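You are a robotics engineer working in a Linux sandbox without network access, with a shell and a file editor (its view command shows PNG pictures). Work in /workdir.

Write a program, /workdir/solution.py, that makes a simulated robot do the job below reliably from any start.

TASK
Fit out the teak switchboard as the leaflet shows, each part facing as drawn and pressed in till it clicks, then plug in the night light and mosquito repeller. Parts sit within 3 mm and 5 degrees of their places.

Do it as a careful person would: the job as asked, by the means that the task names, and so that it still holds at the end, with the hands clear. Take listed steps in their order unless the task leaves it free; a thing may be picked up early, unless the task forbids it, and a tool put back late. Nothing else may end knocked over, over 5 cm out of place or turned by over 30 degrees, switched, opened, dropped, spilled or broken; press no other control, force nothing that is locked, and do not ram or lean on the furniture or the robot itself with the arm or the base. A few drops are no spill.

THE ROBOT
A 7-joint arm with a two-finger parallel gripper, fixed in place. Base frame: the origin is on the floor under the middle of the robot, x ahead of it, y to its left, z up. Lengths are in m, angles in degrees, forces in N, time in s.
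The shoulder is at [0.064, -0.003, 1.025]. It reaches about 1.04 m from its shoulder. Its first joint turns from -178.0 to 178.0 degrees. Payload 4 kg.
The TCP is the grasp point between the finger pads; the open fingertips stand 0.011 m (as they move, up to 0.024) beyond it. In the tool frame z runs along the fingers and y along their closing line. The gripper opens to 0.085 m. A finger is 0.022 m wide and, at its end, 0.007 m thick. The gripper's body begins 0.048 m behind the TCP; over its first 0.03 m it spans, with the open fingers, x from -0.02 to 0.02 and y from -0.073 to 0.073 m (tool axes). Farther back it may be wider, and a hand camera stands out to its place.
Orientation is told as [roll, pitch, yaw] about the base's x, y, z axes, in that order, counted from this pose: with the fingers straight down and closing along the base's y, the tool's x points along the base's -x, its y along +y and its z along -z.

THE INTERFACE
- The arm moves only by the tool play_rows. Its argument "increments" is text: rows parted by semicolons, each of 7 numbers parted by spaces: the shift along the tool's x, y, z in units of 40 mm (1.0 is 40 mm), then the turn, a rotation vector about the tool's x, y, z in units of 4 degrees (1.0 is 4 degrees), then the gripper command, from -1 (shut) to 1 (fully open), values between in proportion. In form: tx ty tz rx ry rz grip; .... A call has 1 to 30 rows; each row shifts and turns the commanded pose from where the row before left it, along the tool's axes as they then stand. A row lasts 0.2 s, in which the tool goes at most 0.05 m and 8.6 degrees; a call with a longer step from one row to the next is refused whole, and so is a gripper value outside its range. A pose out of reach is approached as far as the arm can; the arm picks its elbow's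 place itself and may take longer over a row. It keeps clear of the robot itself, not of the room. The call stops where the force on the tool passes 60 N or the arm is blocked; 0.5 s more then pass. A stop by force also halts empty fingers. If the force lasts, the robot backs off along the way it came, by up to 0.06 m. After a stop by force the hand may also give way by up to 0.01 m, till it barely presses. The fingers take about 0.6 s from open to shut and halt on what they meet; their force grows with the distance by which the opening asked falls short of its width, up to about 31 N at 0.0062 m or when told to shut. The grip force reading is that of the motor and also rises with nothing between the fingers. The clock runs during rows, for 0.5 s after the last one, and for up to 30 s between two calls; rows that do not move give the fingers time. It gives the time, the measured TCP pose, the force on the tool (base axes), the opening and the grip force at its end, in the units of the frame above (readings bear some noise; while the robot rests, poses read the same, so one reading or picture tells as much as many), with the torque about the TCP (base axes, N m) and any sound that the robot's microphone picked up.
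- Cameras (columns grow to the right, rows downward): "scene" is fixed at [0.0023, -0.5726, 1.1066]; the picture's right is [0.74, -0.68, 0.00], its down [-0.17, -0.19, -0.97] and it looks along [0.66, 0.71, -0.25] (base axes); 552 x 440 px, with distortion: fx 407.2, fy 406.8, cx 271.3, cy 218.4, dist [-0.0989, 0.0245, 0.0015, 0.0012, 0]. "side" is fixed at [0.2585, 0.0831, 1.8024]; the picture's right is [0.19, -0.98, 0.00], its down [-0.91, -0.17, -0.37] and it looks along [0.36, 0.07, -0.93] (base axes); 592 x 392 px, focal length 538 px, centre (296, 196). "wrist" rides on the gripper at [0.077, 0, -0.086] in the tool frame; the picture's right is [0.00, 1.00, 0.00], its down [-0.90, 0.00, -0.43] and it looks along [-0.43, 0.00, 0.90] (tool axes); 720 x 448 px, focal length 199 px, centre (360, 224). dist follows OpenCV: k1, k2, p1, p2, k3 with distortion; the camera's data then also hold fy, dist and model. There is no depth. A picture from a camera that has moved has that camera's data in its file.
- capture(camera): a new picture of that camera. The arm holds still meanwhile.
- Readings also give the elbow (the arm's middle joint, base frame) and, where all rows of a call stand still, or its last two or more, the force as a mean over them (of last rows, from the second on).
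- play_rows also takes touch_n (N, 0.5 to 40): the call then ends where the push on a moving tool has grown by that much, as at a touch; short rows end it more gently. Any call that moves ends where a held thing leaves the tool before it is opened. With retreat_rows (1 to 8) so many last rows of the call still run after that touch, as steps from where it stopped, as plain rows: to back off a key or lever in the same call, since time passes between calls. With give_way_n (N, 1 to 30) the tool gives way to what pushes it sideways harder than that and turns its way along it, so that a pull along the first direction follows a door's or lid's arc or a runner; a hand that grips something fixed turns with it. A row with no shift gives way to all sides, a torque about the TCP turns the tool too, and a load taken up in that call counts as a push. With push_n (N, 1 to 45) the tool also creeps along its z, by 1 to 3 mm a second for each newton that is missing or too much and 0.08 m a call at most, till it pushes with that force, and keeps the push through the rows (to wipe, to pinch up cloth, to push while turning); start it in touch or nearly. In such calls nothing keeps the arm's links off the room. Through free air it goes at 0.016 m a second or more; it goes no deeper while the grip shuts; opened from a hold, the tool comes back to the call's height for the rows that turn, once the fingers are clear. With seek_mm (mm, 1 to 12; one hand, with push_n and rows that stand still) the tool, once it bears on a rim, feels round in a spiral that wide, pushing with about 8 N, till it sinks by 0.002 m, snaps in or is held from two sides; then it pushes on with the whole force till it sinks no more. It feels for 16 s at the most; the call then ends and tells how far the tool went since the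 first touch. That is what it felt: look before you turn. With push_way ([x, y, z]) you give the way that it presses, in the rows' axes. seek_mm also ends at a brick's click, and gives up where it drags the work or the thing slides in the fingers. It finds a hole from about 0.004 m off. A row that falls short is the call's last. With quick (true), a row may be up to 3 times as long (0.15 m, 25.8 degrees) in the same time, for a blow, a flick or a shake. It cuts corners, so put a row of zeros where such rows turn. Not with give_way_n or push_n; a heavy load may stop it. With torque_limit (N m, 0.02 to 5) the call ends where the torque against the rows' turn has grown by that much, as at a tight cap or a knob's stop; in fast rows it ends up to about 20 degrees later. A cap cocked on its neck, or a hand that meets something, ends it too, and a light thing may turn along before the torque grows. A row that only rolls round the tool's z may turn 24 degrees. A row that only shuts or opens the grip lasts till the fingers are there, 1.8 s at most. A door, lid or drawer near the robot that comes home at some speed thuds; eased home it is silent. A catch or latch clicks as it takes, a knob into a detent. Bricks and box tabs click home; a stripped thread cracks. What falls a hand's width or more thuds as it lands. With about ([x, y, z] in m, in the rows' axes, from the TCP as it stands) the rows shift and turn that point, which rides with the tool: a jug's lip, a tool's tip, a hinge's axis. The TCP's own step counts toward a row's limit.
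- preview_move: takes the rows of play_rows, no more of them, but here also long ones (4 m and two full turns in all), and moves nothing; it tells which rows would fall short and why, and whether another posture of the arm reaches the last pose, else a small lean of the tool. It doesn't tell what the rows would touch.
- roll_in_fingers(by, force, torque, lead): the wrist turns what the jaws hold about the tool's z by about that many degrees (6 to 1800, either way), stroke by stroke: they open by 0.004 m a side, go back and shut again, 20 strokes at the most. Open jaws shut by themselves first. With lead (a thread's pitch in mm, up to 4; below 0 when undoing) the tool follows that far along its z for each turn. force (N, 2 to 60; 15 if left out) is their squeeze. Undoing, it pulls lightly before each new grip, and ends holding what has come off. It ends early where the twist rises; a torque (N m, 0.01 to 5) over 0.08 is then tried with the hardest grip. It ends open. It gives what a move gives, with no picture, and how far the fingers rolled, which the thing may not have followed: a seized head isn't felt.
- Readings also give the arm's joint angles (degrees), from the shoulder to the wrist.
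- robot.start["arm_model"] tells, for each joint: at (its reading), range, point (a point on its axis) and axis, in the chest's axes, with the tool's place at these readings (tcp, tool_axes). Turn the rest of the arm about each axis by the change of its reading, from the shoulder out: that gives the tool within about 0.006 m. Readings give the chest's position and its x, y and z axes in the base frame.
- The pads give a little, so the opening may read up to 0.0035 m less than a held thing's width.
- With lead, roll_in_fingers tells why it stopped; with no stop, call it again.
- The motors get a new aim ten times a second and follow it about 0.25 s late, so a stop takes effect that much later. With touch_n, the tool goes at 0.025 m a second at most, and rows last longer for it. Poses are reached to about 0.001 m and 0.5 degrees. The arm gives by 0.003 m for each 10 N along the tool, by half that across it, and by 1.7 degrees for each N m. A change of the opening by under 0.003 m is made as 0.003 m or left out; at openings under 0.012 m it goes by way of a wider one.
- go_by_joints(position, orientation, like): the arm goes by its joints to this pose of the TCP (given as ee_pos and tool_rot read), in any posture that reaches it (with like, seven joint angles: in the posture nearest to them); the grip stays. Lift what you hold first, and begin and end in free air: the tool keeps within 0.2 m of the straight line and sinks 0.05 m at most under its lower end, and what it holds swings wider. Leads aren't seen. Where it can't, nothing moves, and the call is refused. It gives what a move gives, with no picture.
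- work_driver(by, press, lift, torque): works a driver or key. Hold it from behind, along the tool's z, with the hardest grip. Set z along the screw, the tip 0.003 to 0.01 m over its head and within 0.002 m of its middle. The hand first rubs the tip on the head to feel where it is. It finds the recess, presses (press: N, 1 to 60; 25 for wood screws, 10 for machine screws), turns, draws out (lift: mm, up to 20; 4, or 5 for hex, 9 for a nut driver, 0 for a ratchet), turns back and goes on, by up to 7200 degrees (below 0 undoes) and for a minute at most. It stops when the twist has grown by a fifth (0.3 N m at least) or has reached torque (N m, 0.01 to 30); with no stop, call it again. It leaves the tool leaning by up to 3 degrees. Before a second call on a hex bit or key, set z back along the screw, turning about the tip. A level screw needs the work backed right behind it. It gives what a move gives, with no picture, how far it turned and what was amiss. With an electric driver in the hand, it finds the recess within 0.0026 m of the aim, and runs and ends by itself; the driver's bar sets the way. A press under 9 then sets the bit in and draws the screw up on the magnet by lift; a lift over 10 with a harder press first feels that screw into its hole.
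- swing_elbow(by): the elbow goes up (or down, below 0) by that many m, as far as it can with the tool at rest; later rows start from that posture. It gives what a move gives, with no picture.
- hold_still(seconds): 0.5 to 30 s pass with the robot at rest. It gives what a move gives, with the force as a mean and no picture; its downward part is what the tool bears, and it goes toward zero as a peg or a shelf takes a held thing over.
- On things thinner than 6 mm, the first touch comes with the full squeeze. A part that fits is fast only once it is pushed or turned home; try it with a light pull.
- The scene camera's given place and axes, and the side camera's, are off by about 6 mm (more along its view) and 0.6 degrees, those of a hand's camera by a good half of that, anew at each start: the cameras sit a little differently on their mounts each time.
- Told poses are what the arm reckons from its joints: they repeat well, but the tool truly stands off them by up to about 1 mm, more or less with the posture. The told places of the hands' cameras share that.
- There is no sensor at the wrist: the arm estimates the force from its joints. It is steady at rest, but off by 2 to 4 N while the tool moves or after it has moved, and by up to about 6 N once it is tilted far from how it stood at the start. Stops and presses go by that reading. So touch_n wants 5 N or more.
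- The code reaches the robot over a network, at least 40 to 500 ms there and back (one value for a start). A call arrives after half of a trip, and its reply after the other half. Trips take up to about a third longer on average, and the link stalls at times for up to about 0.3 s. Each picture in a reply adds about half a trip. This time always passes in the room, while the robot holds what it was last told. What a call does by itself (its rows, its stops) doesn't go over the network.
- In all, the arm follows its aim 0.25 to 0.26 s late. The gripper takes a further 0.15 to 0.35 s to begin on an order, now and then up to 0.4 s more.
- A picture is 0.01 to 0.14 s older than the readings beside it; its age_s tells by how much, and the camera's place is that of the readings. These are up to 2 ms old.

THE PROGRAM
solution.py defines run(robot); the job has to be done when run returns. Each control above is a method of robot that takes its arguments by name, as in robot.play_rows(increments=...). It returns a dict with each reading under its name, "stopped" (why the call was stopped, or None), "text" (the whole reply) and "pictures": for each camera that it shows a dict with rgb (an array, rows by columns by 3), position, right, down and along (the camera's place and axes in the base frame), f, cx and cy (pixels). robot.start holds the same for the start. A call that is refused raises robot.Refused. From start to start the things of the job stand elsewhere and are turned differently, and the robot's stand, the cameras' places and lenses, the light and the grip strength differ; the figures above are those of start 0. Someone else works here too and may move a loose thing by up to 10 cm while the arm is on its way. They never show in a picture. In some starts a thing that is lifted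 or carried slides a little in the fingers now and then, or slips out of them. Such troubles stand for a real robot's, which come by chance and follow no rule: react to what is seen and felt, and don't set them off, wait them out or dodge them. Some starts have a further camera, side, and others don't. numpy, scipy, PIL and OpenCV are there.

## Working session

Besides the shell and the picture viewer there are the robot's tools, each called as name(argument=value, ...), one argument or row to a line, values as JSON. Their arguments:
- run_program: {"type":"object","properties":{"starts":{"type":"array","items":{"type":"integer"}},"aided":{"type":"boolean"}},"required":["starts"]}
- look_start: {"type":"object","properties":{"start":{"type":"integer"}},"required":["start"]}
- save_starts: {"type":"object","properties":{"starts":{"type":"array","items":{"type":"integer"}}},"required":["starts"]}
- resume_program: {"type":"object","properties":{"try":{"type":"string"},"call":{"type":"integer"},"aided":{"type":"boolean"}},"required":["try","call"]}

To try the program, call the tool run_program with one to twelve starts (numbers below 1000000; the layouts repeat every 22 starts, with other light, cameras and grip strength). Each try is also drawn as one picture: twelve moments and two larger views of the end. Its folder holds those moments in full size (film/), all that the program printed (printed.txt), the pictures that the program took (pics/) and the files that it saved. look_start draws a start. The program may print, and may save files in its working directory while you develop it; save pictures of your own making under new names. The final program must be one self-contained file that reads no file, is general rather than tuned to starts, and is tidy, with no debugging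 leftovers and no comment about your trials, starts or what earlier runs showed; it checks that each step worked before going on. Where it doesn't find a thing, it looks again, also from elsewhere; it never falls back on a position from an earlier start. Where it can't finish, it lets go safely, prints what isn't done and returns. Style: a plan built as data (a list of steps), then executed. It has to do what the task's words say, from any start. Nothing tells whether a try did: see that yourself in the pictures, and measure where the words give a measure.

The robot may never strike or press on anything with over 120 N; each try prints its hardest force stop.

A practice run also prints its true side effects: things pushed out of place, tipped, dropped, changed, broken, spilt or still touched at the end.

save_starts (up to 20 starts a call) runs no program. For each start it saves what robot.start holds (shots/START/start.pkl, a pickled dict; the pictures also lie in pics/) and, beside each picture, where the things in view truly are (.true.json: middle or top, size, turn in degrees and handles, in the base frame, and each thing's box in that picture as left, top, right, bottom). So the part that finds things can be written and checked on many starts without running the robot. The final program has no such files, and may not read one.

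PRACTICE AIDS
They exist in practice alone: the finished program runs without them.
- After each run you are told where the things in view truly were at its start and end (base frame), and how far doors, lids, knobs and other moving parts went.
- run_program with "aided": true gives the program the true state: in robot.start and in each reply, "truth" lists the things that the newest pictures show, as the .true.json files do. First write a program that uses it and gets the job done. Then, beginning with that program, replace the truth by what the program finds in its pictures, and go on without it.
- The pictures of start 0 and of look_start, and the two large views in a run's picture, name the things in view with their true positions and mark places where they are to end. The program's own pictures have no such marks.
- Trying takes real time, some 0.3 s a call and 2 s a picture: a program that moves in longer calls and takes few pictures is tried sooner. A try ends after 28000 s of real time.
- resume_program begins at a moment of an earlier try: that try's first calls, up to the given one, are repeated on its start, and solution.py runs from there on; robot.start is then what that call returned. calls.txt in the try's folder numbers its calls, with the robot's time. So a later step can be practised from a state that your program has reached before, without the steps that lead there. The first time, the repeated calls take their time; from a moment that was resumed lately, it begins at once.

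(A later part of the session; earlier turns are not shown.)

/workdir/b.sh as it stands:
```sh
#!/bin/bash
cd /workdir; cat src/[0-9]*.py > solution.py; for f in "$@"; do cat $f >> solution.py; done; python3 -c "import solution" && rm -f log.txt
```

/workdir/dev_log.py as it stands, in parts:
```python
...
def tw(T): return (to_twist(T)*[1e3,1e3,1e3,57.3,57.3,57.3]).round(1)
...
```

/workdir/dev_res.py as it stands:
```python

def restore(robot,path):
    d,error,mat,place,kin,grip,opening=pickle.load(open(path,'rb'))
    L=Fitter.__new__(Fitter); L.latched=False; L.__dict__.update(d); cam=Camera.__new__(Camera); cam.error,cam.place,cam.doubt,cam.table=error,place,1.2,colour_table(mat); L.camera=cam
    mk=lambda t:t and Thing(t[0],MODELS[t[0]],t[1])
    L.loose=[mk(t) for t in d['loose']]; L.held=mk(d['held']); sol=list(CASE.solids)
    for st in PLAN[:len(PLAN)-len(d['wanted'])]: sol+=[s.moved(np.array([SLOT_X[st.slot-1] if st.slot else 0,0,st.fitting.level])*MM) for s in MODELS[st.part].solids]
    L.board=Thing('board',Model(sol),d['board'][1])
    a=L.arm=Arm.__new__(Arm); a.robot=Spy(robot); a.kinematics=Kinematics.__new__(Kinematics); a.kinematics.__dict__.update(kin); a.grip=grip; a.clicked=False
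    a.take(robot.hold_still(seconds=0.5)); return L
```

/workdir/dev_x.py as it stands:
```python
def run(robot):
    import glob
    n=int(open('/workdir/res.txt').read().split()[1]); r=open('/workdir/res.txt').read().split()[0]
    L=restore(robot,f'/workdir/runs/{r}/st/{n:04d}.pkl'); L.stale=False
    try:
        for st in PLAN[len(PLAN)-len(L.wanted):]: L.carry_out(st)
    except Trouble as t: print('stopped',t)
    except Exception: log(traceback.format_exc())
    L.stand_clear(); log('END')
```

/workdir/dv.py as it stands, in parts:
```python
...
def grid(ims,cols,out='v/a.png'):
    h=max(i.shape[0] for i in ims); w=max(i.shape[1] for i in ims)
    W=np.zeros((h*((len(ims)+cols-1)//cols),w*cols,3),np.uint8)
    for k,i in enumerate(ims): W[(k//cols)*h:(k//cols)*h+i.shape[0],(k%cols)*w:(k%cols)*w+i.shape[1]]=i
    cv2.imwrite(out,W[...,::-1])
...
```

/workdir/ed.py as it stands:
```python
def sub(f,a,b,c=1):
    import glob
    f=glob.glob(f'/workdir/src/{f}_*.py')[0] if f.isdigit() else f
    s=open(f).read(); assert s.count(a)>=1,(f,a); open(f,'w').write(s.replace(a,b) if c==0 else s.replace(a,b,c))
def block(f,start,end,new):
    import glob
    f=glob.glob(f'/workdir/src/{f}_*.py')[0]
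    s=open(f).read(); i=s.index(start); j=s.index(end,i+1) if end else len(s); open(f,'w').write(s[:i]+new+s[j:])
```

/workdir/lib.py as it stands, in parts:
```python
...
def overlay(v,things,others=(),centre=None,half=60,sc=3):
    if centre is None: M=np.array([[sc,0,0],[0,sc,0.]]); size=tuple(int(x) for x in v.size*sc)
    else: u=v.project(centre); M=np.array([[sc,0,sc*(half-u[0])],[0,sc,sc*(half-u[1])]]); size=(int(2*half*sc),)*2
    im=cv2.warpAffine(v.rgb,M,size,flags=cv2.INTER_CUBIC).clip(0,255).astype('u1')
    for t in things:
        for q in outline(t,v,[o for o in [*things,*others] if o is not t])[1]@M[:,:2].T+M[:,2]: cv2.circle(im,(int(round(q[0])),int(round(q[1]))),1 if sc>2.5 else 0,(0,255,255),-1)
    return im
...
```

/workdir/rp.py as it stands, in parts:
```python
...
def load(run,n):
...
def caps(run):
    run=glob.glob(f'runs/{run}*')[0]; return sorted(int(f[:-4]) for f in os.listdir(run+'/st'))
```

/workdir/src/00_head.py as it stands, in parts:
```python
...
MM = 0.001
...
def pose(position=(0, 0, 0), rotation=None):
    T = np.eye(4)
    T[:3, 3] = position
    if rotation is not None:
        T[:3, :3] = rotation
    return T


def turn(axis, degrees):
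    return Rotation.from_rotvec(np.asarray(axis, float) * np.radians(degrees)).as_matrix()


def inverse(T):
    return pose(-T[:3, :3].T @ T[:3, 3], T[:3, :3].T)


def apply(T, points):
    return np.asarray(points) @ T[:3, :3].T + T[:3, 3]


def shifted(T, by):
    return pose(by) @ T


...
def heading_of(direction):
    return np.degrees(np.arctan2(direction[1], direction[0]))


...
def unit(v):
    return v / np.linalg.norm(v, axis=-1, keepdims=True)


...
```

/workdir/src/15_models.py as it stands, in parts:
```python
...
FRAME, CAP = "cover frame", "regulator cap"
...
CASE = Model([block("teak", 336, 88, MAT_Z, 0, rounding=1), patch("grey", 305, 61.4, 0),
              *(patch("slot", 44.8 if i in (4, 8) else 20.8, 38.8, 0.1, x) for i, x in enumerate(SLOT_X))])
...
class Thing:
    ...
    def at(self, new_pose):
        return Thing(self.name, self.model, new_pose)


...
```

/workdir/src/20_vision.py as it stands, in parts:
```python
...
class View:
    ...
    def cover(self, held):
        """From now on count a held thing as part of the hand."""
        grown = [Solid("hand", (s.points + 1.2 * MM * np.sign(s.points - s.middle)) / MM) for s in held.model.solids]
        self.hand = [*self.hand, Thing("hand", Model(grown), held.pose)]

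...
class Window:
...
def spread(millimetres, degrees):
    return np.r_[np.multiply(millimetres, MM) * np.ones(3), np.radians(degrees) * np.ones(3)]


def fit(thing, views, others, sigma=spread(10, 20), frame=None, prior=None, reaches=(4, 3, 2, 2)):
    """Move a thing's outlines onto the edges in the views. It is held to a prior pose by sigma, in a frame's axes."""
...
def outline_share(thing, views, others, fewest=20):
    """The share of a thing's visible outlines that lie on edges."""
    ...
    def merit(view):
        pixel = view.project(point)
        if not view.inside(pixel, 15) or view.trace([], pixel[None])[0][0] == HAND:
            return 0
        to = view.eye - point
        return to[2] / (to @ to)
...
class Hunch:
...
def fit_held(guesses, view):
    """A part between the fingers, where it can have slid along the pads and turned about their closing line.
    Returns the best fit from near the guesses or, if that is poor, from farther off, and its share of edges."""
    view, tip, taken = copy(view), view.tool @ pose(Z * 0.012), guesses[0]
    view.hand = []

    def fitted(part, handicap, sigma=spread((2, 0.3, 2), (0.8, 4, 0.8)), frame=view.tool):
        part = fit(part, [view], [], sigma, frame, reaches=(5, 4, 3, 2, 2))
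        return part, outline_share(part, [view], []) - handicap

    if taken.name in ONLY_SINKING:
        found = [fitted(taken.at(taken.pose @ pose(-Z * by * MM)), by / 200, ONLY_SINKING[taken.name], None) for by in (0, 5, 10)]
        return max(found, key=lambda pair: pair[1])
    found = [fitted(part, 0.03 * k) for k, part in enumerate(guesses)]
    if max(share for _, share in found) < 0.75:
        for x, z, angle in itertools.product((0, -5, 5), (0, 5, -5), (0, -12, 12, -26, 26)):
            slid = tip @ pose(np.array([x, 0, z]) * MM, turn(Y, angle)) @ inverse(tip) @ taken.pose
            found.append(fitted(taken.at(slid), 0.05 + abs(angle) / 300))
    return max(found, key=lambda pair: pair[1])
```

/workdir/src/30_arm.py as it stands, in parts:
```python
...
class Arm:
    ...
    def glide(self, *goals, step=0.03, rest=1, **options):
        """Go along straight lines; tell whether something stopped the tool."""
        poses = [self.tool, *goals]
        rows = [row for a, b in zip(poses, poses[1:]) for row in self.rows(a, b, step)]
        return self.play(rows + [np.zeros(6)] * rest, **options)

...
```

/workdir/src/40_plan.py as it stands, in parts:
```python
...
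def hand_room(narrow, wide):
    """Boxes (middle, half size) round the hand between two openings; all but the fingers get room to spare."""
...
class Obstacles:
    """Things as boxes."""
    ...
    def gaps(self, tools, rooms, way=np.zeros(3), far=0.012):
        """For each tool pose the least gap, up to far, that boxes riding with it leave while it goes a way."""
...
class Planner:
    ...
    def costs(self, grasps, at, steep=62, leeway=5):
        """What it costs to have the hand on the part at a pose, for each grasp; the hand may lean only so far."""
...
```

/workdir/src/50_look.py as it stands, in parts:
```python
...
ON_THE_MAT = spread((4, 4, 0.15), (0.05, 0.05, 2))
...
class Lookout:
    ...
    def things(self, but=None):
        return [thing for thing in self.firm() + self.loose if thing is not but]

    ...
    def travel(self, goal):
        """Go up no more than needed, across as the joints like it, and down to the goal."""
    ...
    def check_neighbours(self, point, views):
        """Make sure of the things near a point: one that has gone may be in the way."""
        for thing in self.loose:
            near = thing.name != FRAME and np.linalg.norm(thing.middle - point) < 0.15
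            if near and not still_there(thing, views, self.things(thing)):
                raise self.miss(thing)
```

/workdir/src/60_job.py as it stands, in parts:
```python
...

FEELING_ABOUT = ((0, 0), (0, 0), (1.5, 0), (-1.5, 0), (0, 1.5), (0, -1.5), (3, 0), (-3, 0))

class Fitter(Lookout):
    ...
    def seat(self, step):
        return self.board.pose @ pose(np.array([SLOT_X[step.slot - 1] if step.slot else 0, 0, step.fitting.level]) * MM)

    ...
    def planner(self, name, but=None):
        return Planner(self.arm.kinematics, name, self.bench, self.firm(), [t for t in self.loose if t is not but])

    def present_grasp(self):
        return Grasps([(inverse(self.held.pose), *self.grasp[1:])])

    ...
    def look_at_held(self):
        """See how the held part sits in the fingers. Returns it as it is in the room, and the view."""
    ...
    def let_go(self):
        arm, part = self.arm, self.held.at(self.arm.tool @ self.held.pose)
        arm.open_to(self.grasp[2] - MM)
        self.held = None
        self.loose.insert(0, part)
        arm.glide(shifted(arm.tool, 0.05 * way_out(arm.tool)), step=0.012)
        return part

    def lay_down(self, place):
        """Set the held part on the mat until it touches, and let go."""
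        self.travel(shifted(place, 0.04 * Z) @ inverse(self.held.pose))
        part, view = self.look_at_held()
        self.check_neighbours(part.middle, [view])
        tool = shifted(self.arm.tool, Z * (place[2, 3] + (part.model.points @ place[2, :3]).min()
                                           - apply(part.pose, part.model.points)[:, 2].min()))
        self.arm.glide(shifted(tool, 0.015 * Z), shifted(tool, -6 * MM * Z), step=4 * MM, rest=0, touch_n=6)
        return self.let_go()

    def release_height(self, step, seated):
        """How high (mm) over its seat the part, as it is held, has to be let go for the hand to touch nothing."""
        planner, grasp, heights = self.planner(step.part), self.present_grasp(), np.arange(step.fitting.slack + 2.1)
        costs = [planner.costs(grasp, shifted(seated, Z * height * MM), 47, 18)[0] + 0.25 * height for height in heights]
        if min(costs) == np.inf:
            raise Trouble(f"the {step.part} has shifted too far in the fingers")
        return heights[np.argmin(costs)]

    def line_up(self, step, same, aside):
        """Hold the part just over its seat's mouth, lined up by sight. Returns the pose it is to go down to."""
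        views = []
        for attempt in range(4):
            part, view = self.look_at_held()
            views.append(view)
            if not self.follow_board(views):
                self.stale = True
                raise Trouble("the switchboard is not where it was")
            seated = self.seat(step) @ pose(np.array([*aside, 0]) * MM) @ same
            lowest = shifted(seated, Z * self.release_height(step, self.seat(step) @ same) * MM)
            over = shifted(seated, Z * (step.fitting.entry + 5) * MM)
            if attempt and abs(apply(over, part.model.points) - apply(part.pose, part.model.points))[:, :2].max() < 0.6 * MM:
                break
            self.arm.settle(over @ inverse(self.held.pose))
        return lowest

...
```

```bash
cd /workdir && export OMP_NUM_THREADS=1 OPENBLAS_NUM_THREADS=1 && python3 - <<'E'
from ed import *
sub('20','''    found = [fitted(part, 0.03 * k) for k, part in enumerate(guesses)]
    if max''','''    found = [fitted(part, 0.03 * k) for k, part in enumerate(guesses)]
    sight = unit(taken.middle - view.eye)
    along_sight = pose(rotation=np.c_[np.cross(view.tool[:3, 1], sight), view.tool[:3, 1], sight])
    unmoved = fitted(taken, -0.1, spread((0.5, 0.3, 0.08), (0.8, 0.4, 0.8)), along_sight)
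    if np.linalg.norm(unmoved[0].middle - taken.middle) < 2 * MM:
        found.append(unmoved)
    if max''')
sub('20','''    Returns the best fit from near the guesses or, if that is poor, from farther off, and its share of edges."""''','''    One picture tells its distance poorly, so it is taken to sit as it was gripped unless its outlines say otherwise.
    Returns the best fit from near the guesses or, if that is poor, from farther off, and its merit."""''')
E
cat > t31.py <<'E'
from rp import *
from collections import defaultdict
KEY={'rocker':'rocker','fuse module':'fuse module','indicator':'indicator','fan regulator':'fan','two-pin socket':'two-pin','three-pin socket':'three-pin','cover frame':'cover','regulator cap':'regulator cap','fuse carrier':'porcelain','night light':'night','mosquito repeller':'mosq'}
for run in sys.argv[1:]:
  E=[]
  for c in caps(run):
    d=pickle.load(open(f'runs/{run}/st/{c:04d}.pkl','rb'))[0]
    if not d['held'] or d['held'][0] in(CAP,FRAME): continue
    L,v=load(run,c); prior=L.held.at(v.tool@inverse(L.grasp[0]))
    t=[t for t in L.truth if t['name'].startswith(KEY[prior.name])]; b=[t for t in L.truth if t['name'].startswith('teak')]
    if not t or v.opening<L.grasp[1]-.009: continue
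    t=min(t,key=lambda t:np.linalg.norm(t['centre']-prior.middle)); off=apply(L.board.pose,CASE.middle)-b[0]['centre'] if b else 0
    new,sh=fit_held([prior,L.held.at(v.tool@L.held.pose)],v); v.hand=[]
    old=fit(prior,[v],[],spread((2,.3,2),(.8,4,.8)),v.tool,reaches=(5,4,3,2,2))
    def e(th): return np.r_[((th.middle-t['centre']-off)@v.tool[:3,:3]*1e3)[[0,2]],np.degrees(np.arccos(min(1,th.pose[2,2])))-t['tilt']].round(1)
    E.append([e(prior),e(old),e(new)])
    if np.abs(E[-1][2][:2]).max()>2 or abs(E[-1][2][2])>4 or np.abs(E[-1][0][:2]).max()>2.5: print(run[-2:],c,prior.name[:6],*E[-1],round(sh,2))
  E=np.array(E); print(run,len(E),'median abs prior/old/new',np.median(abs(E),0).tolist(),'90%',np.percentile(abs(E),90,0).round(1).tolist())
E
python3 t31.py 017_start22 016_start26 > /tmp/a.txt & python3 t31.py 016_start33 016_start22 >/tmp/b.txt; wait; cat /tmp/a.txt /tmp/b.txt
```

```text
22 71 fuse c [  9.9  -6.1 -16.7] [  5.2  -4.3 -12. ] [ 0.6  0.  -3.1] 0.91
22 75 fuse c [  8.5  -6.5 -16.4] [  4.3  -4.5 -24.3] [-2.5  1.7 -1.6] 0.87
017_start22 14 median abs prior/old/new [[0.5, 0.7, 0.7], [0.8500000000000001, 1.7, 3.1], [0.3, 0.75, 0.95]] 90% [[6.2, 4.8, 12.1], [3.7, 4.4, 10.5], [0.9, 1.5, 1.7]]
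26 64 rocker [-1.  -0.2 -1.2] [-1.3 -0.2  5.6] [-1.3 -0.2  5.6] 0.79
26 352 indica [-0.8 -0.9 -0.7] [-1.2  2.2  2. ] [-1.2  2.2  2. ] 0.86
016_start26 31 median abs prior/old/new [[0.7, 0.4, 0.7], [1.0, 0.6, 0.9], [0.5, 0.3, 0.8]] 90% [[1.5, 1.1, 1.1], [1.7, 1.5, 2.4], [1.2, 0.7, 1.7]]
016_start33 25 median abs prior/old/new [[0.4, 0.4, 0.7], [0.5, 0.8, 0.9], [0.3, 0.4, 0.7]] 90% [[1.4, 1.3, 1.9], [1.6, 1.9, 2.1], [1.2, 1.3, 2.2]]
22 97 rocker [ 1.  -2.  -0.1] [-1.8  2.2 -1.5] [-1.8  2.2 -1.5] 0.86
22 174 rocker [-0.9  0.9 -0. ] [-1.1  0.5  6.6] [-1.1  0.5  6.6] 0.92
22 452 indica [ 3.1 -1.8 -1.7] [-0.3  1.   0.8] [-0.3  1.   0.8] 0.92
22 455 indica [ 3.1 -1.5  1.7] [ 0.   1.3 -0.5] [ 0.   1.3 -0.5] 0.95
22 520 two-pi [ 3.2 -3.4 -0.9] [0.9 0.2 0.4] [0.9 0.2 0.4] 0.99
22 523 two-pi [ 3.9 -2.7 -1.7] [ 1.   0.6 -1.1] [ 1.   0.6 -1.1] 0.95
22 527 two-pi [ 2.8 -2.7 -0.3] [0.3 0.6 0.2] [0.3 0.6 0.2] 1.0
22 529 two-pi [ 3.5 -2.4 -1.4] [ 1.2  0.9 -1.5] [ 1.2  0.9 -1.5] 0.95
016_start22 36 median abs prior/old/new [[0.95, 0.6, 0.5], [1.0, 1.1, 1.25], [0.7, 0.6, 0.6]] 90% [[3.1, 2.2, 1.4], [2.0, 1.8, 2.5], [1.4, 1.0, 1.4]]
```

```bash
cd /workdir && export OMP_NUM_THREADS=1 OPENBLAS_NUM_THREADS=1 && python3 - <<'E'
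from ed import *
sub('60','FEELING_ABOUT = ((0, 0), (0, 0), (1.5, 0), (-1.5, 0), (0, 1.5), (0, -1.5), (3, 0), (-3, 0))','''# Where to try for the seat's mouth, in mm along the pads (the less certain way) and along their closing line.
FEELING_ABOUT = ((0, 0), (0, 0), (1.7, 0), (-1.7, 0), (0, 1.5), (0, -1.5), (3.4, 0), (-3.4, 0))''')
sub('60','''            seated = self.seat(step) @ pose(np.array([*aside, 0]) * MM) @ same
''','''            seated = shifted(self.seat(step) @ same, turn(Z, heading_of(view.tool[:3, 1]) - 90) @ [*aside, 0] * MM)
''')
block('60','    def lay_down(','    def release_height(','''    def lay_down(self, place):
        """Set the held part on the mat until it touches, and let go."""
        self.travel(shifted(place, 0.04 * Z) @ inverse(self.held.pose))
        part, view = self.look_at_held()
        self.check_neighbours(part.middle, [view])
        if self.planner(part.name).costs(self.present_grasp(), shifted(place, 5 * MM * Z), leeway=15)[0] == np.inf:
            lowest = [apply(at, part.model.points)[:, 2].min() for at in (place, part.pose)]
            place = shifted(part.pose, Z * (lowest[0] - lowest[1]))
        self.arm.glide(*(shifted(place, Z * up) @ inverse(self.held.pose) for up in (0.025, -6 * MM)),
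                       step=4 * MM, rest=0, touch_n=6)
        return self.let_go()

''')
E
./b.sh dev_log.py dev_res.py dev_x.py; cp -r src bak/src_0420
```

```text
(no output)
```

resume_program(
  try="016_start22",
  call=690,
  aided=true,
)

```text
start 22: the program ran to its end; ended at 2401 s after 361 calls; force stops 0; side effects: none; picture: runs/020_start22/film.png
truly, at the start (base frame, m): rocker module middle [0.577, 0.415, 0.767], turned -90.0 degrees; rocker module middle [0.629, 0.472, 0.758], turned 129.0 degrees; rocker module middle [0.529, -0.127, 0.758], turned -148.0 degrees; rocker module middle [0.692, -0.165, 0.758], turned 134.0 degrees; fuse module middle [0.698, 0.397, 0.758], turned -46.0 degrees; indicator module middle [0.668, 0.344, 0.758], turned 64.0 degrees; fan regulator module middle [0.568, 0.505, 0.77], turned -96.0 degrees; two-pin module middle [0.633, -0.077, 0.758], turned 7.0 degrees; three-pin module middle [0.482, -0.02, 0.757], turned 102.0 degrees; cover frame middle [0.587, 0.14, 0.761], turned -90.0 degrees; porcelain fuse carrier middle [0.739, 0.52, 0.758], turned 1.0 degrees; regulator cap middle [0.597, -0.285, 0.756], turned -176.0 degrees; night light middle [0.759, -0.105, 0.782], turned -90.0 degrees; mosquito repeller middle [0.826, -0.269, 0.767], turned 14.0 degrees; teak switch case middle [0.717, 0.14, 0.769], turned -90.0 degrees; switchboard work board middle [0.697, 0.14, 0.749], turned -90.0 degrees
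truly, at the end (base frame, m): rocker module middle [0.718, 0.062, 0.791], turned -90.0 degrees; rocker module middle [0.718, 0.216, 0.791], turned -90.0 degrees; rocker module middle [0.717, 0.114, 0.791], turned -90.0 degrees; rocker module middle [0.718, 0.19, 0.791], turned -90.0 degrees; fuse module middle [0.718, 0.268, 0.789], turned 90.0 degrees; indicator module middle [0.718, 0.242, 0.79], turned -90.0 degrees; fan regulator module middle [0.718, 0.152, 0.794], turned -90.0 degrees; two-pin module middle [0.718, 0.088, 0.789], turned -90.0 degrees; three-pin module middle [0.718, 0.024, 0.789], turned -90.0 degrees; cover frame middle [0.718, 0.14, 0.797], turned 90.0 degrees; porcelain fuse carrier middle [0.718, 0.268, 0.812], turned -90.0 degrees; regulator cap middle [0.718, 0.152, 0.816], turned 99.0 degrees; night light middle [0.718, 0.088, 0.826], turned 90.0 degrees; mosquito repeller middle [0.718, 0.025, 0.818], turned -90.0 degrees; teak switch case middle [0.718, 0.14, 0.769], turned -90.0 degrees; switchboard work board middle [0.697, 0.14, 0.749], turned -90.0 degrees
fuse carrier: the switchboard is not where it was
fuse carrier: the fuse carrier does not go in
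```

```bash
cd /workdir && grep -v "board True\|lead" runs/020_start22/log.txt | cut -c1-170 | head -90
```

```text
   6  1591 inspect fuse carrier [-381.   22.  -34.] moved [1.  0.8] ERR [ 0.8  0.7 -1.3] tilt 103.3/102 yaw -178.0/1.0 True
   6  1591 plan 37.3 w 42 c 3.2 y [ 0. -1.  0.] 37 > 38 stage [ -16. -138.  -33.] ptilt 102
  12  1620 picked 42.0 refit [-0.  -0.  -0.1  0.1 -0.   0.1] short [-0.9  0.  -0.1]
  16  1630     held d [0.  0.1 0. ] [-0.1  0.   0.2] true d [ 0.8 -0.4 -1.3] sh 0.94 ERR [ 0.3  0.4 -1.5] tilt 102.0/101 yaw -60.0/121.0
  19  1637 let go [ -14.1 -138.   -32.6  122.9   32.3  -99.2] False
  31  1662 inspect fuse carrier [ -19. -140.  -34.] moved [0.2 0.3] ERR [ 0.5 -0.  -1.2] tilt 102.3/102 yaw -60.9/120.0 True
  31  1662 plan 19.8 w 42 c 4.1 y [-0.  1. -0.] 62 > 40 final [0. 0. 8.] ptilt 0
  39  1699 picked 42.0 refit [-0.  -0.   0.1  0.   0.4  0.1] short [-0.4 -0.   0.2]
  44  1711     held d [0.5 0.  0.4] [ 0.4  0.  -0.2] true d [ 1.1  0.6 -0.2] sh 1.01 ERR [ 0.6  0.8 -0.1] tilt 0.7/1 yaw 90.0/-90.0
  47  1717     held d [0.5 0.  0.5] [ 0.3  0.6 -0.4] true d [ 0.4  0.  -0.1] sh 1.04 ERR [ 0.   0.3 -0.5] tilt 0.7/1 yaw 89.8/-91.0
  48  1720       off [ 0.  0. 10.] 0.0
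  48  1720       off [ 0.   0.4 10.2] 0.2
  50  1721     held d [0.5 0.  0.4] [ 0.3  0.4 -0.2] true d [0.3 0.8 0. ] sh 1.04 ERR [ 0.8  0.1 -0.5] tilt 0.5/1 yaw 89.2/-91.0
  54  1729     held d [0.4 0.  0.4] [ 0.4  0.1 -0.4] true d [ 0.5  0.5 -0.2] sh 1.04 ERR [ 0.5  0.4 -0.3] tilt 0.5/1 yaw 89.7/-91.0
  58  1737     held d [0.5 0.  0.5] [ 0.3  0.6 -0.4] true d [ 0.8  1.  -0.5] sh 1.02 ERR [ 0.9  0.9 -0.5] tilt 0.7/0 yaw 89.8/-91.0
  59  1740       off [ 0.  0. 10.] 0.0
  59  1740       off [0.3 0.4 9.6] 0.4
  61  1742     held d [ 0.4 -0.   0.4] [ 0.4  0.3 -0.2] true d [ 0.4  0.5 -0.5] sh 1.04 ERR [ 0.5  0.6 -0.7] tilt 0.6/1 yaw 89.8/-91.0
  64  1747     held d [ 0.4 -0.   0.3] [ 0.5 -0.  -0.2] true d [ 0.8  1.  -0.6] sh 0.93 ERR [ 1.   0.9 -0.4] tilt 0.3/1 yaw 90.1/-90.0
  68  1755     held d [0.5 0.  0.5] [ 0.4  0.6 -0.4] true d [ 0.5  0.6 -1.1] sh 1.02 ERR [ 0.6  1.1 -1.2] tilt 0.7/1 yaw 89.8/-91.0
  70  1758     held d [0.4 0.  0.3] [ 0.5 -0.1 -0.4] true d [ 0.7  0.4 -0.5] sh 0.93 ERR [ 0.4  0.7 -0.4] tilt 0.4/1 yaw 89.6/-91.0
  72  1764       off [-1.7  0.  10. ] 0.0
  72  1764       off [-1.7 -0.2 14. ] 0.3
  74  1765     held d [0.5 0.  0.5] [ 0.4  0.5 -0.3] true d [ 0.8  0.8 -0.9] sh 1.03 ERR [ 0.8  1.1 -0.8] tilt 0.4/1 yaw 89.9/-90.0
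  78  1773     held d [0.4 0.  0.4] [ 0.4  0.2 -0.4] true d [ 0.9  0.6 -0.3] sh 1.04 ERR [ 0.6  0.7 -0.2] tilt 0.6/1 yaw 90.0/-90.0
  79  1776       off [ 1.7 -0.  10. ] 0.0
  79  1776       off [1.7 0.2 9.8] 0.3
  81  1777     held d [ 0.5 -0.   0.4] [ 0.4  0.4 -0.3] true d [ 0.6  0.6 -0.6] sh 1.01 ERR [ 0.7  0.7 -0.7] tilt 0.2/1 yaw 89.6/-91.0
  81  1777     board False [-2.5  0.3 -0.1]
  81  1777 TROUBLE the switchboard is not where it was
  86  1804     held d [ 0.8 -0.1  0.8] [ 0.4  0.8 -0.1] true d [ 0.9 -0.6 -0.7] sh 1.04 ERR [ 1.3  0.2 -0.7] tilt 102.4/103 yaw 31.1/-149.0
  89  1810 let go [ 280.3 -116.3  -31.8   53.1   91.8  -42.4] False
 113  1855 survey 3 3
 125  1880 inspect fuse carrier [ 279. -120.  -34.] moved [1.6 0.4] ERR [ 1.  -0.3 -1.3] tilt 102.2/102 yaw 30.7/-150.0 True
 125  1880 plan 19.8 w 42 c 4.1 y [-0.  1. -0.] 62 > 40 final [0. 0. 8.] ptilt 0
 133  1914 picked 42.0 refit [-0.1  0.1  0.1 -0.1  0.5 -0.1] short [-0.7 -0.   0.5]
 138  1924     held d [0.3 0.  0.1] [-0.3 -0.6  0.2] true d [ 0.5  0.8 -0.3] sh 1.03 ERR [ 0.8  0.4 -0.2] tilt 0.7/1 yaw 90.1/-90.0
 142  1934     held d [0.2 0.  0.1] [-0.3 -0.4  0.1] true d [ 0.   0.5 -0.7] sh 1.01 ERR [ 0.5  0.4 -0.7] tilt 0.5/0 yaw 90.1/-90.0
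 146  1942     held d [0.2 0.  0. ] [-0.3 -0.5  0.2] true d [ 0.5  0.6 -0.7] sh 1.01 ERR [ 0.6  0.7 -0.4] tilt 0.4/0 yaw 89.7/-90.0
 147  1945       off [ 0.  0. 10.] 0.0
 147  1945       off [0.2 0.3 9.9] 0.5
 149  1946     held d [0.2 0.  0.1] [-0.3 -0.4  0.2] true d [ 0.2  1.1 -0.4] sh 1.0 ERR [ 1.1  0.3 -0.3] tilt 0.6/1 yaw 89.9/-90.0
 153  1954     held d [0.2 0.  0.2] [-0.3 -0.2  0.1] true d [-0.2  0.9 -0.7] sh 1.02 ERR [ 0.9  0.2 -1. ] tilt 0.4/0 yaw 89.5/-90.0
 155  1958     held d [0.2 0.  0.1] [-0.4 -0.2  0.2] true d [-0.4  0.5 -0.6] sh 0.97 ERR [ 0.5 -0.  -1. ] tilt 0.3/1 yaw 89.4/-90.0
 156  1960       off [ 0.  0. 10.] 0.0
 156  1960       off [ 0.7  0.7 12.6] 0.5
 158  1962     held d [0.2 0.  0.1] [-0.4 -0.4  0. ] true d [ 1.2  0.7 -0.7] sh 0.98 ERR [0.7 1.2 0.1] tilt 0.3/0 yaw 89.5/-90.0
 162  1970     held d [0.2 0.  0.2] [-0.3 -0.2  0. ] true d [ 0.5  0.8 -1.2] sh 1.03 ERR [ 0.8  1.1 -0.9] tilt 0.2/0 yaw 89.6/-90.0
 166  1979     held d [0.2 0.  0.1] [-0.4 -0.3  0.3] true d [ 0.7  0.4 -0.5] sh 0.98 ERR [ 0.3  0.8 -0.2] tilt 0.4/1 yaw 89.9/-90.0
 167  1982       off [-1.7 -0.  10. ] 0.0
 167  1982       off [-1.3  0.3 14.2] 0.6
 169  1983     held d [0.2 0.  0.1] [-0.3 -0.5  0.2] true d [ 0.6  1.  -0.5] sh 1.03 ERR [ 1.   0.7 -0.1] tilt 0.1/0 yaw 89.8/-90.0
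 172  1988     held d [0.2 0.  0.1] [-0.4 -0.3  0.1] true d [ 0.3  0.  -1.3] sh 1.03 ERR [ 0.   0.9 -1. ] tilt 0.3/0 yaw 89.9/-90.0
 173  1991       off [ 1.7 -0.  10. ] 0.0
 173  1991       off [ 1.3  0.6 10.1] 0.4
 175  1992     held d [0.2 0.  0.1] [-0.2 -0.4  0.3] true d [ 0.1  0.4 -0.4] sh 1.0 ERR [ 0.3  0.2 -0.4] tilt 0.6/1 yaw 89.7/-90.0
 178  1998     held d [0.2 0.  0.2] [-0.3 -0.2  0. ] true d [-0.1  0.5 -0.5] sh 1.04 ERR [ 0.5  0.2 -0.7] tilt 0.2/0 yaw 90.3/-90.0
 179  2001       off [ 0.  -1.5 10. ] 0.0
 179  2001       off [-0.2 -1.1 13.9] 0.9
 181  2002     held d [0.2 0.  0.1] [-0.4 -0.4  0.1] true d [ 0.2  0.2 -0.8] sh 1.02 ERR [ 0.1  0.6 -0.6] tilt 0.5/0 yaw 90.0/-90.0
 184  2008     held d [0.2 0.  0.1] [-0.3 -0.2  0.2] true d [ 0.3  0.9 -1.3] sh 0.96 ERR [ 0.9  1.  -1. ] tilt 0.2/1 yaw 89.8/-90.0
 185  2011       off [ 0.   1.5 10. ] 0.0
 185  2011       off [-0.1  2.2 13.8] 0.3
 187  2012     held d [0.2 0.  0.1] [-0.3 -0.4  0.1] true d [-0.   0.3 -0.5] sh 1.0 ERR [ 0.2  0.2 -0.6] tilt 0.5/1 yaw 89.6/-90.0
 190  2018     held d [0.2 0.  0.2] [-0.3 -0.1  0.1] true d [ 0.5  1.  -0.7] sh 1.01 ERR [ 1.   0.8 -0.5] tilt 0.4/0 yaw 90.0/-90.0
 191  2021       off [-3.4 -0.  10. ] 0.0
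 191  2021       off [-3.1  0.5 13.9] 0.6
 193  2022     held d [0.2 0.  0.1] [-0.4 -0.4  0.1] true d [ 0.6  0.5 -0.9] sh 1.03 ERR [ 0.5  1.  -0.5] tilt 0.2/0 yaw 89.7/-90.0
 197  2032     held d [0.2 0.  0.2] [-0.2 -0.1  0.2] true d [-0.1  0.2 -1.1] sh 0.99 ERR [ 0.2  0.5 -1.1] tilt 0.2/0 yaw 89.5/-90.0
 198  2034       off [ 3.4 -0.  10. ] 0.0
 198  2034       off [2.1 0.2 9.8] 0.4
 199  2035 TROUBLE the fuse carrier does not go in
 204  2063     held d [ 0.4 -0.   0.4] [-0.2  0.8  0.1] true d [ 0.5 -0.3 -0.5] sh 1.06 ERR [ 0.8  0.1 -0.5] tilt 102.8/101 yaw 28.9/-152.0
 207  2069 let go [ 279.8 -115.   -32.5   52.9   91.8  -42.8] False
 216  2088 inspect fuse carrier [ 279. -120.  -33.] moved [0.6 1. ] ERR [ 0.7  0.2 -1.1] tilt 101.4/102 yaw 30.1/-150.0 True
 216  2088 plan 19.6 w 42 c 4.1 y [-0.  1. -0.] 61 > 40 final [-0.  0.  6.] ptilt 0
 224  2126 picked 42.0 refit [ 0.  -0.   0.1 -0.1  0.2 -0. ] short [-0.6 -0.  -0.2]
 229  2136     held d [-0. -0.  0.] [-0.2  0.2 -0.2] true d [ 0.2  0.9 -0.5] sh 1.02 ERR [ 0.9  0.5 -0.2] tilt 0.5/1 yaw 90.2/-90.0
 233  2144     held d [0. 0. 0.] [-0.1  0.   0.1] true d [ 0.1  0.3 -1.2] sh 1.01 ERR [ 0.3  0.8 -0.8] tilt 0.2/1 yaw 89.4/-90.0
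 234  2147       off [0. 0. 7.] 0.0
 234  2147       off [1.4 0.4 8.9] 0.4
 236  2148     held d [0. 0. 0.] [-0.   0.1  0.2] true d [ 0.6  0.4 -0.5] sh 0.99 ERR [0.4 0.8 0. ] tilt 0.4/1 yaw 89.0/-91.0
 239  2154     held d [0. 0. 0.] [-0.3  0.1 -0. ] true d [ 0.4  1.1 -0.9] sh 1.0 ERR [ 1.1  0.9 -0.5] tilt 0.3/0 yaw 90.3/-90.0
 240  2158       off [0. 0. 7.] 0.0
 240  2158       off [ 1.3 -0.2 11.9] 0.4
 242  2159     held d [0. 0. 0.] [-0.3  0.1 -0.1] true d [ 0.1  1.1 -0.5] sh 0.99 ERR [ 1.1  0.4 -0.3] tilt 0.4/0 yaw 90.4/-90.0
 244  2162     held d [-0.  0. -0.] [-0.2 -0.1  0. ] true d [-0.1  0.4 -1.2] sh 1.02 ERR [ 0.4  0.7 -1. ] tilt 0.4/1 yaw 89.8/-90.0
 245  2164       off [-1.7  0.   7. ] 0.0
 245  2164       off [-2.   0.7 14.1] 0.4
 247  2166     held d [0. 0. 0.] [-0.2  0.1  0. ] true d [-0.1  0.8 -0.6] sh 1.02 ERR [ 0.8  0.3 -0.6] tilt 0.7/1 yaw 89.9/-90.0
```

```bash
cd /workdir; grep -v "board True\|lead\|held d" runs/020_start22/log.txt | awk '$1>246' | cut -c1-170 | head -60
```

```text
 250  2172       off [ 1.7 -0.   7. ] 0.0
 250  2172       off [1.2 0.3 6.4] 0.1
 252  2175 let go [-126.8    0.3   22.4    0.1   -0.1  179.9] False
 258  2187   heard snap
 259  2188 touch 0.3
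 260  2188       off [-2.   0.1 -0.1] 0.7
 260  2188 FITTED fuse carrier ERR [ 0.1  0.9 -0.6] tilt 0.0/0 yaw -90.0/-90.0 real 606 cpu 134 pics 69
 269  2206 inspect night light [245.  42. -10.] moved [  0.8 178.6] ERR [ 0.9 -0.  -1.5] tilt 0.2/0 yaw 91.3/-90.0 True
 269  2206 plan 1.3 w 40 c 0.3 y [ 0. -1.  0.] 10 > 10 final [0. 0. 0.] ptilt 0
 275  2222 picked 40.0 refit [-0.  -0.1  0.1 -0.1 -0.  -0. ] short [ 0.   0.  -0.2]
 282  2237       off [0. 0. 0.] 0.0
 282  2237       off [-0.4  0.5  4.6] 0.6
 283  2240   heard snap
 285  2243 let go [51.6  0.4 15.5 -0.   0.5  0.4] True
 285  2243       off [-0.4  0.4 -0.5] 0.6
 286  2243       off [-1.1  0.1 -0.2] 2.6
 286  2243 FITTED night light ERR [ 0.2  0.8 -0.7] tilt 0.0/0 yaw -90.0/90.0 real 657 cpu 140 pics 76
 294  2258 inspect mosquito repeller [409. 109. -25.] moved [  7.8 105.1] ERR [ 0.7 -0.  -1.7] tilt 90.2/90 yaw 82.5/12.0 True
 294  2258 plan 16.8 w 42 c 0.3 y [ 0. -1.  0.] 30 > 30 stage [ 314. -130.  -24.] ptilt 90
 300  2281 picked 42.0 refit [ 0.1 -0.1  0.1 -0.1  0.2  0.4] short [0.1 0.  0.5]
 308  2300 let go [ 314.9 -130.2  -24.9   91.1  -52.4   90.8] True
 321  2325 inspect mosquito repeller [ 318. -136.  -25.] moved [3.3 1.4] ERR [-0.2 -0.6 -1.4] tilt 89.0/90 yaw 17.6/-148.0 True
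 321  2325 plan 6.6 w 42 c 0.5 y [ 0. -1.  0.] 59 > 30 final [ 0. -0.  0.] ptilt 0
 329  2345 picked 42.3 refit [ 0.  -0.1 -0.   0.  -0.1 -0.7] short [-0.3  0.   0.1]
 338  2364       off [0. 0. 0.] 0.0
 338  2364       off [ 0.1  0.1 13.6] 0.4
 343  2371       off [0. 0. 0.] 0.0
 343  2371       off [ 0.4  0.2 13.5] 0.1
 354  2392       off [-1.7  0.   0. ] 0.0
 354  2392       off [-2.3  0.1  0.3] 0.4
 355  2394   heard snap
 357  2398 let go [113.4  -0.2  15.4   0.2   0.7   0.5] True
 357  2398       off [-2.6 -0.2 -0.6] 0.8
 358  2398       off [-1.5  0.3 -0.3] 1.0
 358  2398 FITTED mosquito repeller ERR [ 0.3  0.8 -0.6] tilt 0.0/1 yaw -89.9/-90.0 real 795 cpu 162 pics 94
 360  2401 END
```

```bash
cd /workdir && grep "board \|let go\|held d" runs/020_start22/log.txt | awk '$1<70 || $1>243' | cut -c1-140 | sed 's/held d.*true d/  td/' 
```

```text
  16  1630       td [ 0.8 -0.4 -1.3] sh 0.94 ERR [ 0.3  0.4 -1.5] tilt 102.0/101 yaw -60.0/121.0
  19  1637 let go [ -14.1 -138.   -32.6  122.9   32.3  -99.2] False
  44  1711       td [ 1.1  0.6 -0.2] sh 1.01 ERR [ 0.6  0.8 -0.1] tilt 0.7/1 yaw 90.0/-90.0
  44  1711     board True [-0.6 -0.3 -0.3]
  47  1717       td [ 0.4  0.  -0.1] sh 1.04 ERR [ 0.   0.3 -0.5] tilt 0.7/1 yaw 89.8/-91.0
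  47  1717     board True [-0.9 -0.2 -0.3]
  50  1721       td [0.3 0.8 0. ] sh 1.04 ERR [ 0.8  0.1 -0.5] tilt 0.5/1 yaw 89.2/-91.0
  50  1721     board True [-1.1  0.2 -0.3]
  54  1729       td [ 0.5  0.5 -0.2] sh 1.04 ERR [ 0.5  0.4 -0.3] tilt 0.5/1 yaw 89.7/-91.0
  54  1729     board True [-1.1  0.3 -0.1]
  58  1737       td [ 0.8  1.  -0.5] sh 1.02 ERR [ 0.9  0.9 -0.5] tilt 0.7/0 yaw 89.8/-91.0
  58  1737     board True [-1.2  0.4 -0.1]
  61  1742       td [ 0.4  0.5 -0.5] sh 1.04 ERR [ 0.5  0.6 -0.7] tilt 0.6/1 yaw 89.8/-91.0
  61  1742     board True [-1.7  0.3 -0. ]
  64  1747       td [ 0.8  1.  -0.6] sh 0.93 ERR [ 1.   0.9 -0.4] tilt 0.3/1 yaw 90.1/-90.0
  64  1747     board True [-2.2  0.3 -0.1]
  68  1755       td [ 0.5  0.6 -1.1] sh 1.02 ERR [ 0.6  1.1 -1.2] tilt 0.7/1 yaw 89.8/-91.0
  68  1755     board True [-2.6  0.2 -0.1]
 244  2162       td [-0.1  0.4 -1.2] sh 1.02 ERR [ 0.4  0.7 -1. ] tilt 0.4/1 yaw 89.8/-90.0
 244  2162     board True [-2.   0.4 -0.1]
 247  2166       td [-0.1  0.8 -0.6] sh 1.02 ERR [ 0.8  0.3 -0.6] tilt 0.7/1 yaw 89.9/-90.0
 247  2166     board True [-2.   0.1 -0.1]
 249  2169       td [ 0.7  0.1 -0.9] sh 1.04 ERR [ 0.1  1.1 -0.2] tilt 0.4/0 yaw 89.9/-90.0
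 249  2169     board True [-2.1  0.1 -0.2]
 252  2175 let go [-126.8    0.3   22.4    0.1   -0.1  179.9] False
 260  2188     board True [-1.2  0.5 -0. ]
 279  2230       td [ 0.3  0.8 -1.3] sh 0.9 ERR [ 0.8  0.5 -1.2] tilt 0.2/0 yaw -90.6/90.0
 279  2230     board True [-0.8  0.6 -0. ]
 281  2233       td [ 0.3  0.1 -1.4] sh 0.96 ERR [ 0.1  0.6 -1.1] tilt 0.2/0 yaw -89.4/91.0
 281  2233     board True [-0.7  0.5  0. ]
 285  2243 let go [51.6  0.4 15.5 -0.   0.5  0.4] True
 286  2243     board True [-0.9  0.5  0. ]
 305  2293       td [-1.1  0.1 -2. ] sh 0.86 ERR [-2.7 -1.5 -2.1] tilt 88.7/90 yaw 38.2/55.0
 308  2300 let go [ 314.9 -130.2  -24.9   91.1  -52.4   90.8] True
 333  2354       td [ 0.3  0.8 -0.6] sh 0.83 ERR [ 0.9  0.5 -0.8] tilt 0.4/1 yaw -89.5/-89.0
 333  2354     board True [-1.8  0.6 -0.1]
 335  2357       td [ 0.3  0.3 -0.8] sh 0.84 ERR [ 0.4  3.3 -1.5] tilt 1.2/1 yaw -90.6/-90.0
 335  2357     board True [-1.8  0.6 -0.1]
 337  2360       td [ 1.   0.2 -0.7] sh 0.8 ERR [ 0.2  3.8 -1.3] tilt 0.4/2 yaw -89.9/-89.0
 337  2360     board True [-1.9  0.7 -0.1]
 340  2365       td [ 0.4  0.1 -1.1] sh 0.83 ERR [ 0.1  3.6 -1.9] tilt 0.1/2 yaw -90.3/-89.0
 340  2365     board True [-1.7  0.5 -0.1]
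 342  2368       td [ 0.5  0.  -1.4] sh 0.82 ERR [ 0.1  3.5 -2. ] tilt 0.4/2 yaw -90.0/-89.0
 342  2368     board True [-1.8  0.5 -0.1]
 345  2373       td [ 1.1  0.6 -1.3] sh 0.83 ERR [ 0.6  4.4 -1.8] tilt 0.2/2 yaw -90.0/-89.0
 345  2373     board True [-2.1  0.5 -0. ]
 349  2380       td [ 2.1 -0.2  1.6] sh 0.81 ERR [-0.3  4.2 -1.5] tilt 1.0/1 yaw -90.1/-90.0
 349  2380     board True [-2.   0.6 -0.1]
 353  2388       td [1.8 0.2 1.8] sh 0.78 ERR [-0.   3.5 -1.4] tilt 0.4/2 yaw -90.1/-90.0
 353  2388     board True [-2.   0.6 -0.1]
 357  2398 let go [113.4  -0.2  15.4   0.2   0.7   0.5] True
 358  2398     board True [-2.1  0.4  0.1]
```

```bash
cd /workdir && export OMP_NUM_THREADS=1 OPENBLAS_NUM_THREADS=1 && cat > t32.py <<'E'
from rp import *
ims=[]
for a in sys.argv[2:]:
    L,v=load(sys.argv[1],int(a)); th=L.held.at(v.tool@L.held.pose); v.hand=[]
    ims.append(overlay(v,[th,L.board],[],th.middle-Z*.02,95,3.1))
dv.grid(ims,2)
E
python3 t32.py 020_start22 47 337
```

```text
(no output)
```

View /workdir/v/a.png

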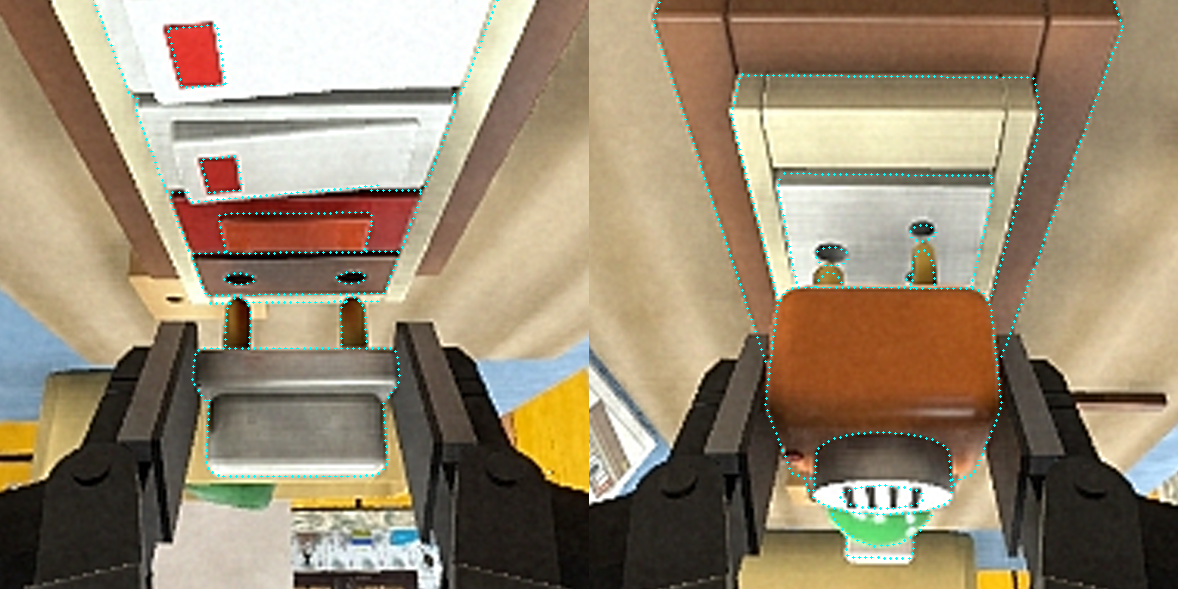

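```bash
cd /workdir && export OMP_NUM_THREADS=1 OPENBLAS_NUM_THREADS=1 && cat > t33.py <<'E'
from rp import *
run='020_start22'; L0,_=load(run,6); B0=L0.board.pose
for c in caps(run):
    d=pickle.load(open(f'runs/{run}/st/{c:04d}.pkl','rb'))[0]
    if not d['held'] or d['tool'][2,3]<.8 or abs(d['tool'][0,3]-.717)>.02 or (81<c<240 and c%4): continue
    L,v=load(run,c); prior=L.held.at(v.tool@inverse(L.grasp[0])); v.cover(prior); b=L.board.at(B0); o=L.things(L.board); out=''
    x={'fuse carrier':-.128,'night light':.052}.get(prior.name,.116); seat=pose([x,0,.016])
    for sg in (ON_THE_MAT,spread((2,2,1),(.05,.05,1)),spread((2,2,1),(.3,.3,1))):
        f=fit(b,[v],o,sg,reaches=(5,3,2,2)); out+=f' | {tw(inverse(B0@seat)@f.pose@seat).round(1)[[0,1,2,4]]} {outline_share(f,[v],o):.2f}'
    hand=Obstacles([L.board]).gaps(np.array([shifted(v.tool,Z*(.016+.791+h*MM-prior.pose[2,3])) for h in (10,6)]),hand_room(v.opening,v.opening)[2:]-[[0,0,0],[.004]*3],far=.03)
    print(c,prior.name[:4],out,(hand*1e3).round())
E
python3 t33.py
```

```text
44 fuse  | [0.5 0.4 0.2 0.1] 0.80 | [0.6 0.3 0.3 0.1] 0.80 | [0.4 0.3 0.4 0.3] 0.80 [17. 14.]
47 fuse  | [-0.4  0.5 -0.4  0. ] 0.72 | [-0.6  0.5 -0.6  0.1] 0.72 | [-0.4  0.5 -0.3  0.4] 0.75 [17. 14.]
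50 fuse  | [0.  1.  0.1 0.1] 0.64 | [-0.   1.   0.1  0.1] 0.64 | [-0.   0.9  0.4  0.4] 0.69 [17. 14.]
54 fuse  | [-0.4  0.7 -0.3  0. ] 0.64 | [-0.9  0.6 -0.6  0.1] 0.72 | [-0.7  0.6 -0.3  0.4] 0.75 [15. 12.]
58 fuse  | [-0.4  0.6 -0.5  0. ] 0.67 | [-0.7  0.7 -0.8  0.1] 0.72 | [-0.6  0.7 -0.5  0.4] 0.74 [17. 14.]
61 fuse  | [-0.4  0.6 -0.3 -0. ] 0.67 | [-0.8  0.6 -0.7  0.1] 0.72 | [-0.9  0.6 -0.5  0.3] 0.74 [16. 13.]
64 fuse  | [ 0.1  0.8 -0.1 -0. ] 0.69 | [-0.1  0.8 -0.2  0. ] 0.68 | [-0.2  0.8 -0.2  0.1] 0.67 [15. 12.]
68 fuse  | [-0.7  0.6 -0.4 -0. ] 0.62 | [-1.   0.6 -0.8  0.1] 0.70 | [-1.1  0.7 -0.6  0.2] 0.68 [15. 12.]
70 fuse  | [-0.4  0.7 -0.2 -0. ] 0.69 | [-1.2  0.6 -0.7  0.1] 0.73 | [-0.9  0.6 -0.4  0.4] 0.71 [16. 12.]
74 fuse  | [-0.3  0.6 -0.1  0.1] 0.68 | [-0.4  0.5 -0.2  0.1] 0.67 | [-0.3  0.5  0.1  0.5] 0.69 [15. 12.]
78 fuse  | [-0.4  0.7 -0.3  0. ] 0.68 | [-0.8  0.8 -0.6  0. ] 0.73 | [-0.8  0.8 -0.4  0.2] 0.72 [17. 14.]
81 fuse  | [-0.1  0.4 -0.2  0. ] 0.65 | [-0.2  0.4 -0.4  0.1] 0.68 | [-0.3  0.4 -0.2  0.3] 0.70 [17. 14.]
172 fuse  | [-0.1  0.4 -0.3  0. ] 0.67 | [-0.5  0.4 -0.5  0.1] 0.70 | [-0.4  0.4 -0.2  0.4] 0.72 [19. 16.]
184 fuse  | [-0.1  0.8 -0.2  0. ] 0.66 | [-0.4  0.7 -0.5  0.1] 0.66 | [-0.5  0.7 -0.2  0.4] 0.72 [17. 14.]
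236 fuse  | [-0.   0.9 -0.1  0. ] 0.67 | [-0.4  0.9 -0.3  0.1] 0.66 | [-0.2  0.9  0.1  0.4] 0.73 [17. 14.]
242 fuse  | [ 0.2  0.8 -0.1  0. ] 0.71 | [-0.3  0.8 -0.5  0.1] 0.76 | [-0.4  0.9 -0.3  0.4] 0.75 [15. 11.]
244 fuse  | [ 0.4  0.5 -0.   0. ] 0.69 | [-0.5  0.7 -0.5  0.1] 0.67 | [-0.3  0.7 -0.3  0.4] 0.73 [15. 12.]
247 fuse  | [-0.1  0.5 -0.2  0. ] 0.73 | [-0.5  0.7 -0.5  0.1] 0.72 | [-0.7  0.7 -0.4  0.3] 0.74 [16. 13.]
249 fuse  | [ 0.2  0.5 -0.1  0. ] 0.67 | [-0.7  0.5 -0.6  0.1] 0.70 | [-0.6  0.5 -0.3  0.5] 0.69 [17. 14.]
279 nigh  | [ 0.4  0.4 -0.3  0.1] 0.87 | [ 0.4  0.4 -0.8  0. ] 0.88 | [ 0.5  0.4 -0.3  0.5] 0.96 [30. 30.]
281 nigh  | [ 0.4  0.2 -0.3  0.1] 0.82 | [ 0.5  0.3 -0.8  0. ] 0.87 | [ 0.6  0.2 -0.3  0.4] 0.92 [30. 30.]
333 mosq  | [-0.6  0.2 -0.2  0.1] 0.92 | [-0.8  0.2 -0.7  0. ] 0.90 | [-0.5  0.2 -0.4  0.6] 0.92 [30. 30.]
335 mosq  | [-0.7  0.  -0.2  0.1] 0.92 | [-0.8  0.  -0.3  0.1] 0.91 | [-0.7  0.1 -0.3  0.6] 0.87 [30. 30.]
337 mosq  | [-0.8  0.3 -0.3  0.1] 0.88 | [-1.   0.4 -0.6  0.1] 0.87 | [-0.8  0.4 -0.6  0.6] 0.88 [30. 30.]
340 mosq  | [-0.6  0.  -0.4  0.1] 0.91 | [-0.7  0.1 -0.8  0. ] 0.86 | [-0.6  0.2 -0.8  0.6] 0.87 [30. 30.]
342 mosq  | [-0.6  0.  -0.4  0.1] 0.90 | [-0.8  0.1 -0.8  0. ] 0.88 | [-0.6  0.2 -0.7  0.6] 0.87 [30. 30.]
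345 mosq  | [-1.   0.2 -0.2  0.1] 0.91 | [-1.   0.2 -0.2  0. ] 0.92 | [-0.8  0.4 -0.2  0.6] 0.92 [30. 30.]
349 mosq  | [-0.7 -0.  -0.2  0.1] 0.90 | [-0.8  0.  -0.3  0. ] 0.89 | [-0.6  0.1 -0.3  0.6] 0.89 [30. 30.]
353 mosq  | [-0.7  0.1 -0.2  0.1] 0.90 | [-0.8  0.2 -0.3  0. ] 0.91 | [-0.6  0.3 -0.2  0.5] 0.89 [30. 30.]
```

```bash
cd /workdir && export OMP_NUM_THREADS=1 OPENBLAS_NUM_THREADS=1 && cat > t32.py <<'E'
from rp import *
ims=[]; run=sys.argv[1]
for a in sys.argv[2:]:
    L,v=load(run,int(a))
    if L.held: th=L.held.at(v.tool@inverse(L.grasp[0])); v.hand=[]
    else: th=load(run,min(c for c in caps(run) if c>int(a) and pickle.load(open(f'runs/{run}/st/{c:04d}.pkl','rb'))[0]['held']))[0]; th=th.held.at(th.taken_at)
    ims.append(overlay(v,[th],[],th.middle,56,3.4))
dv.grid(ims,3)
E
python3 -c "
from rp import *
print([c for c in caps('020_start22') if c>286])"; python3 t32.py 020_start22 305 335 312 317 321 279
```

```text
[289, 291, 294, 296, 305, 314, 316, 321, 325, 333, 335, 337, 340, 342, 345, 349, 353, 358]Traceback (most recent call last):
  File "/workdir/t32.py", line 4, in <module>
    L,v=load(run,int(a))
        ~~~~^^^^^^^^^^^^
  File "/workdir/rp.py", line 7, in load
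    d,error,mat,place,kin,grip,opening=pickle.load(open(f'{run}/st/{n:04d}.pkl','rb'))
                                                   ~~~~^^^^^^^^^^^^^^^^^^^^^^^^^^^^^^
FileNotFoundError: [Errno 2] No such file or directory: 'runs/020_start22/st/0312.pkl'
```

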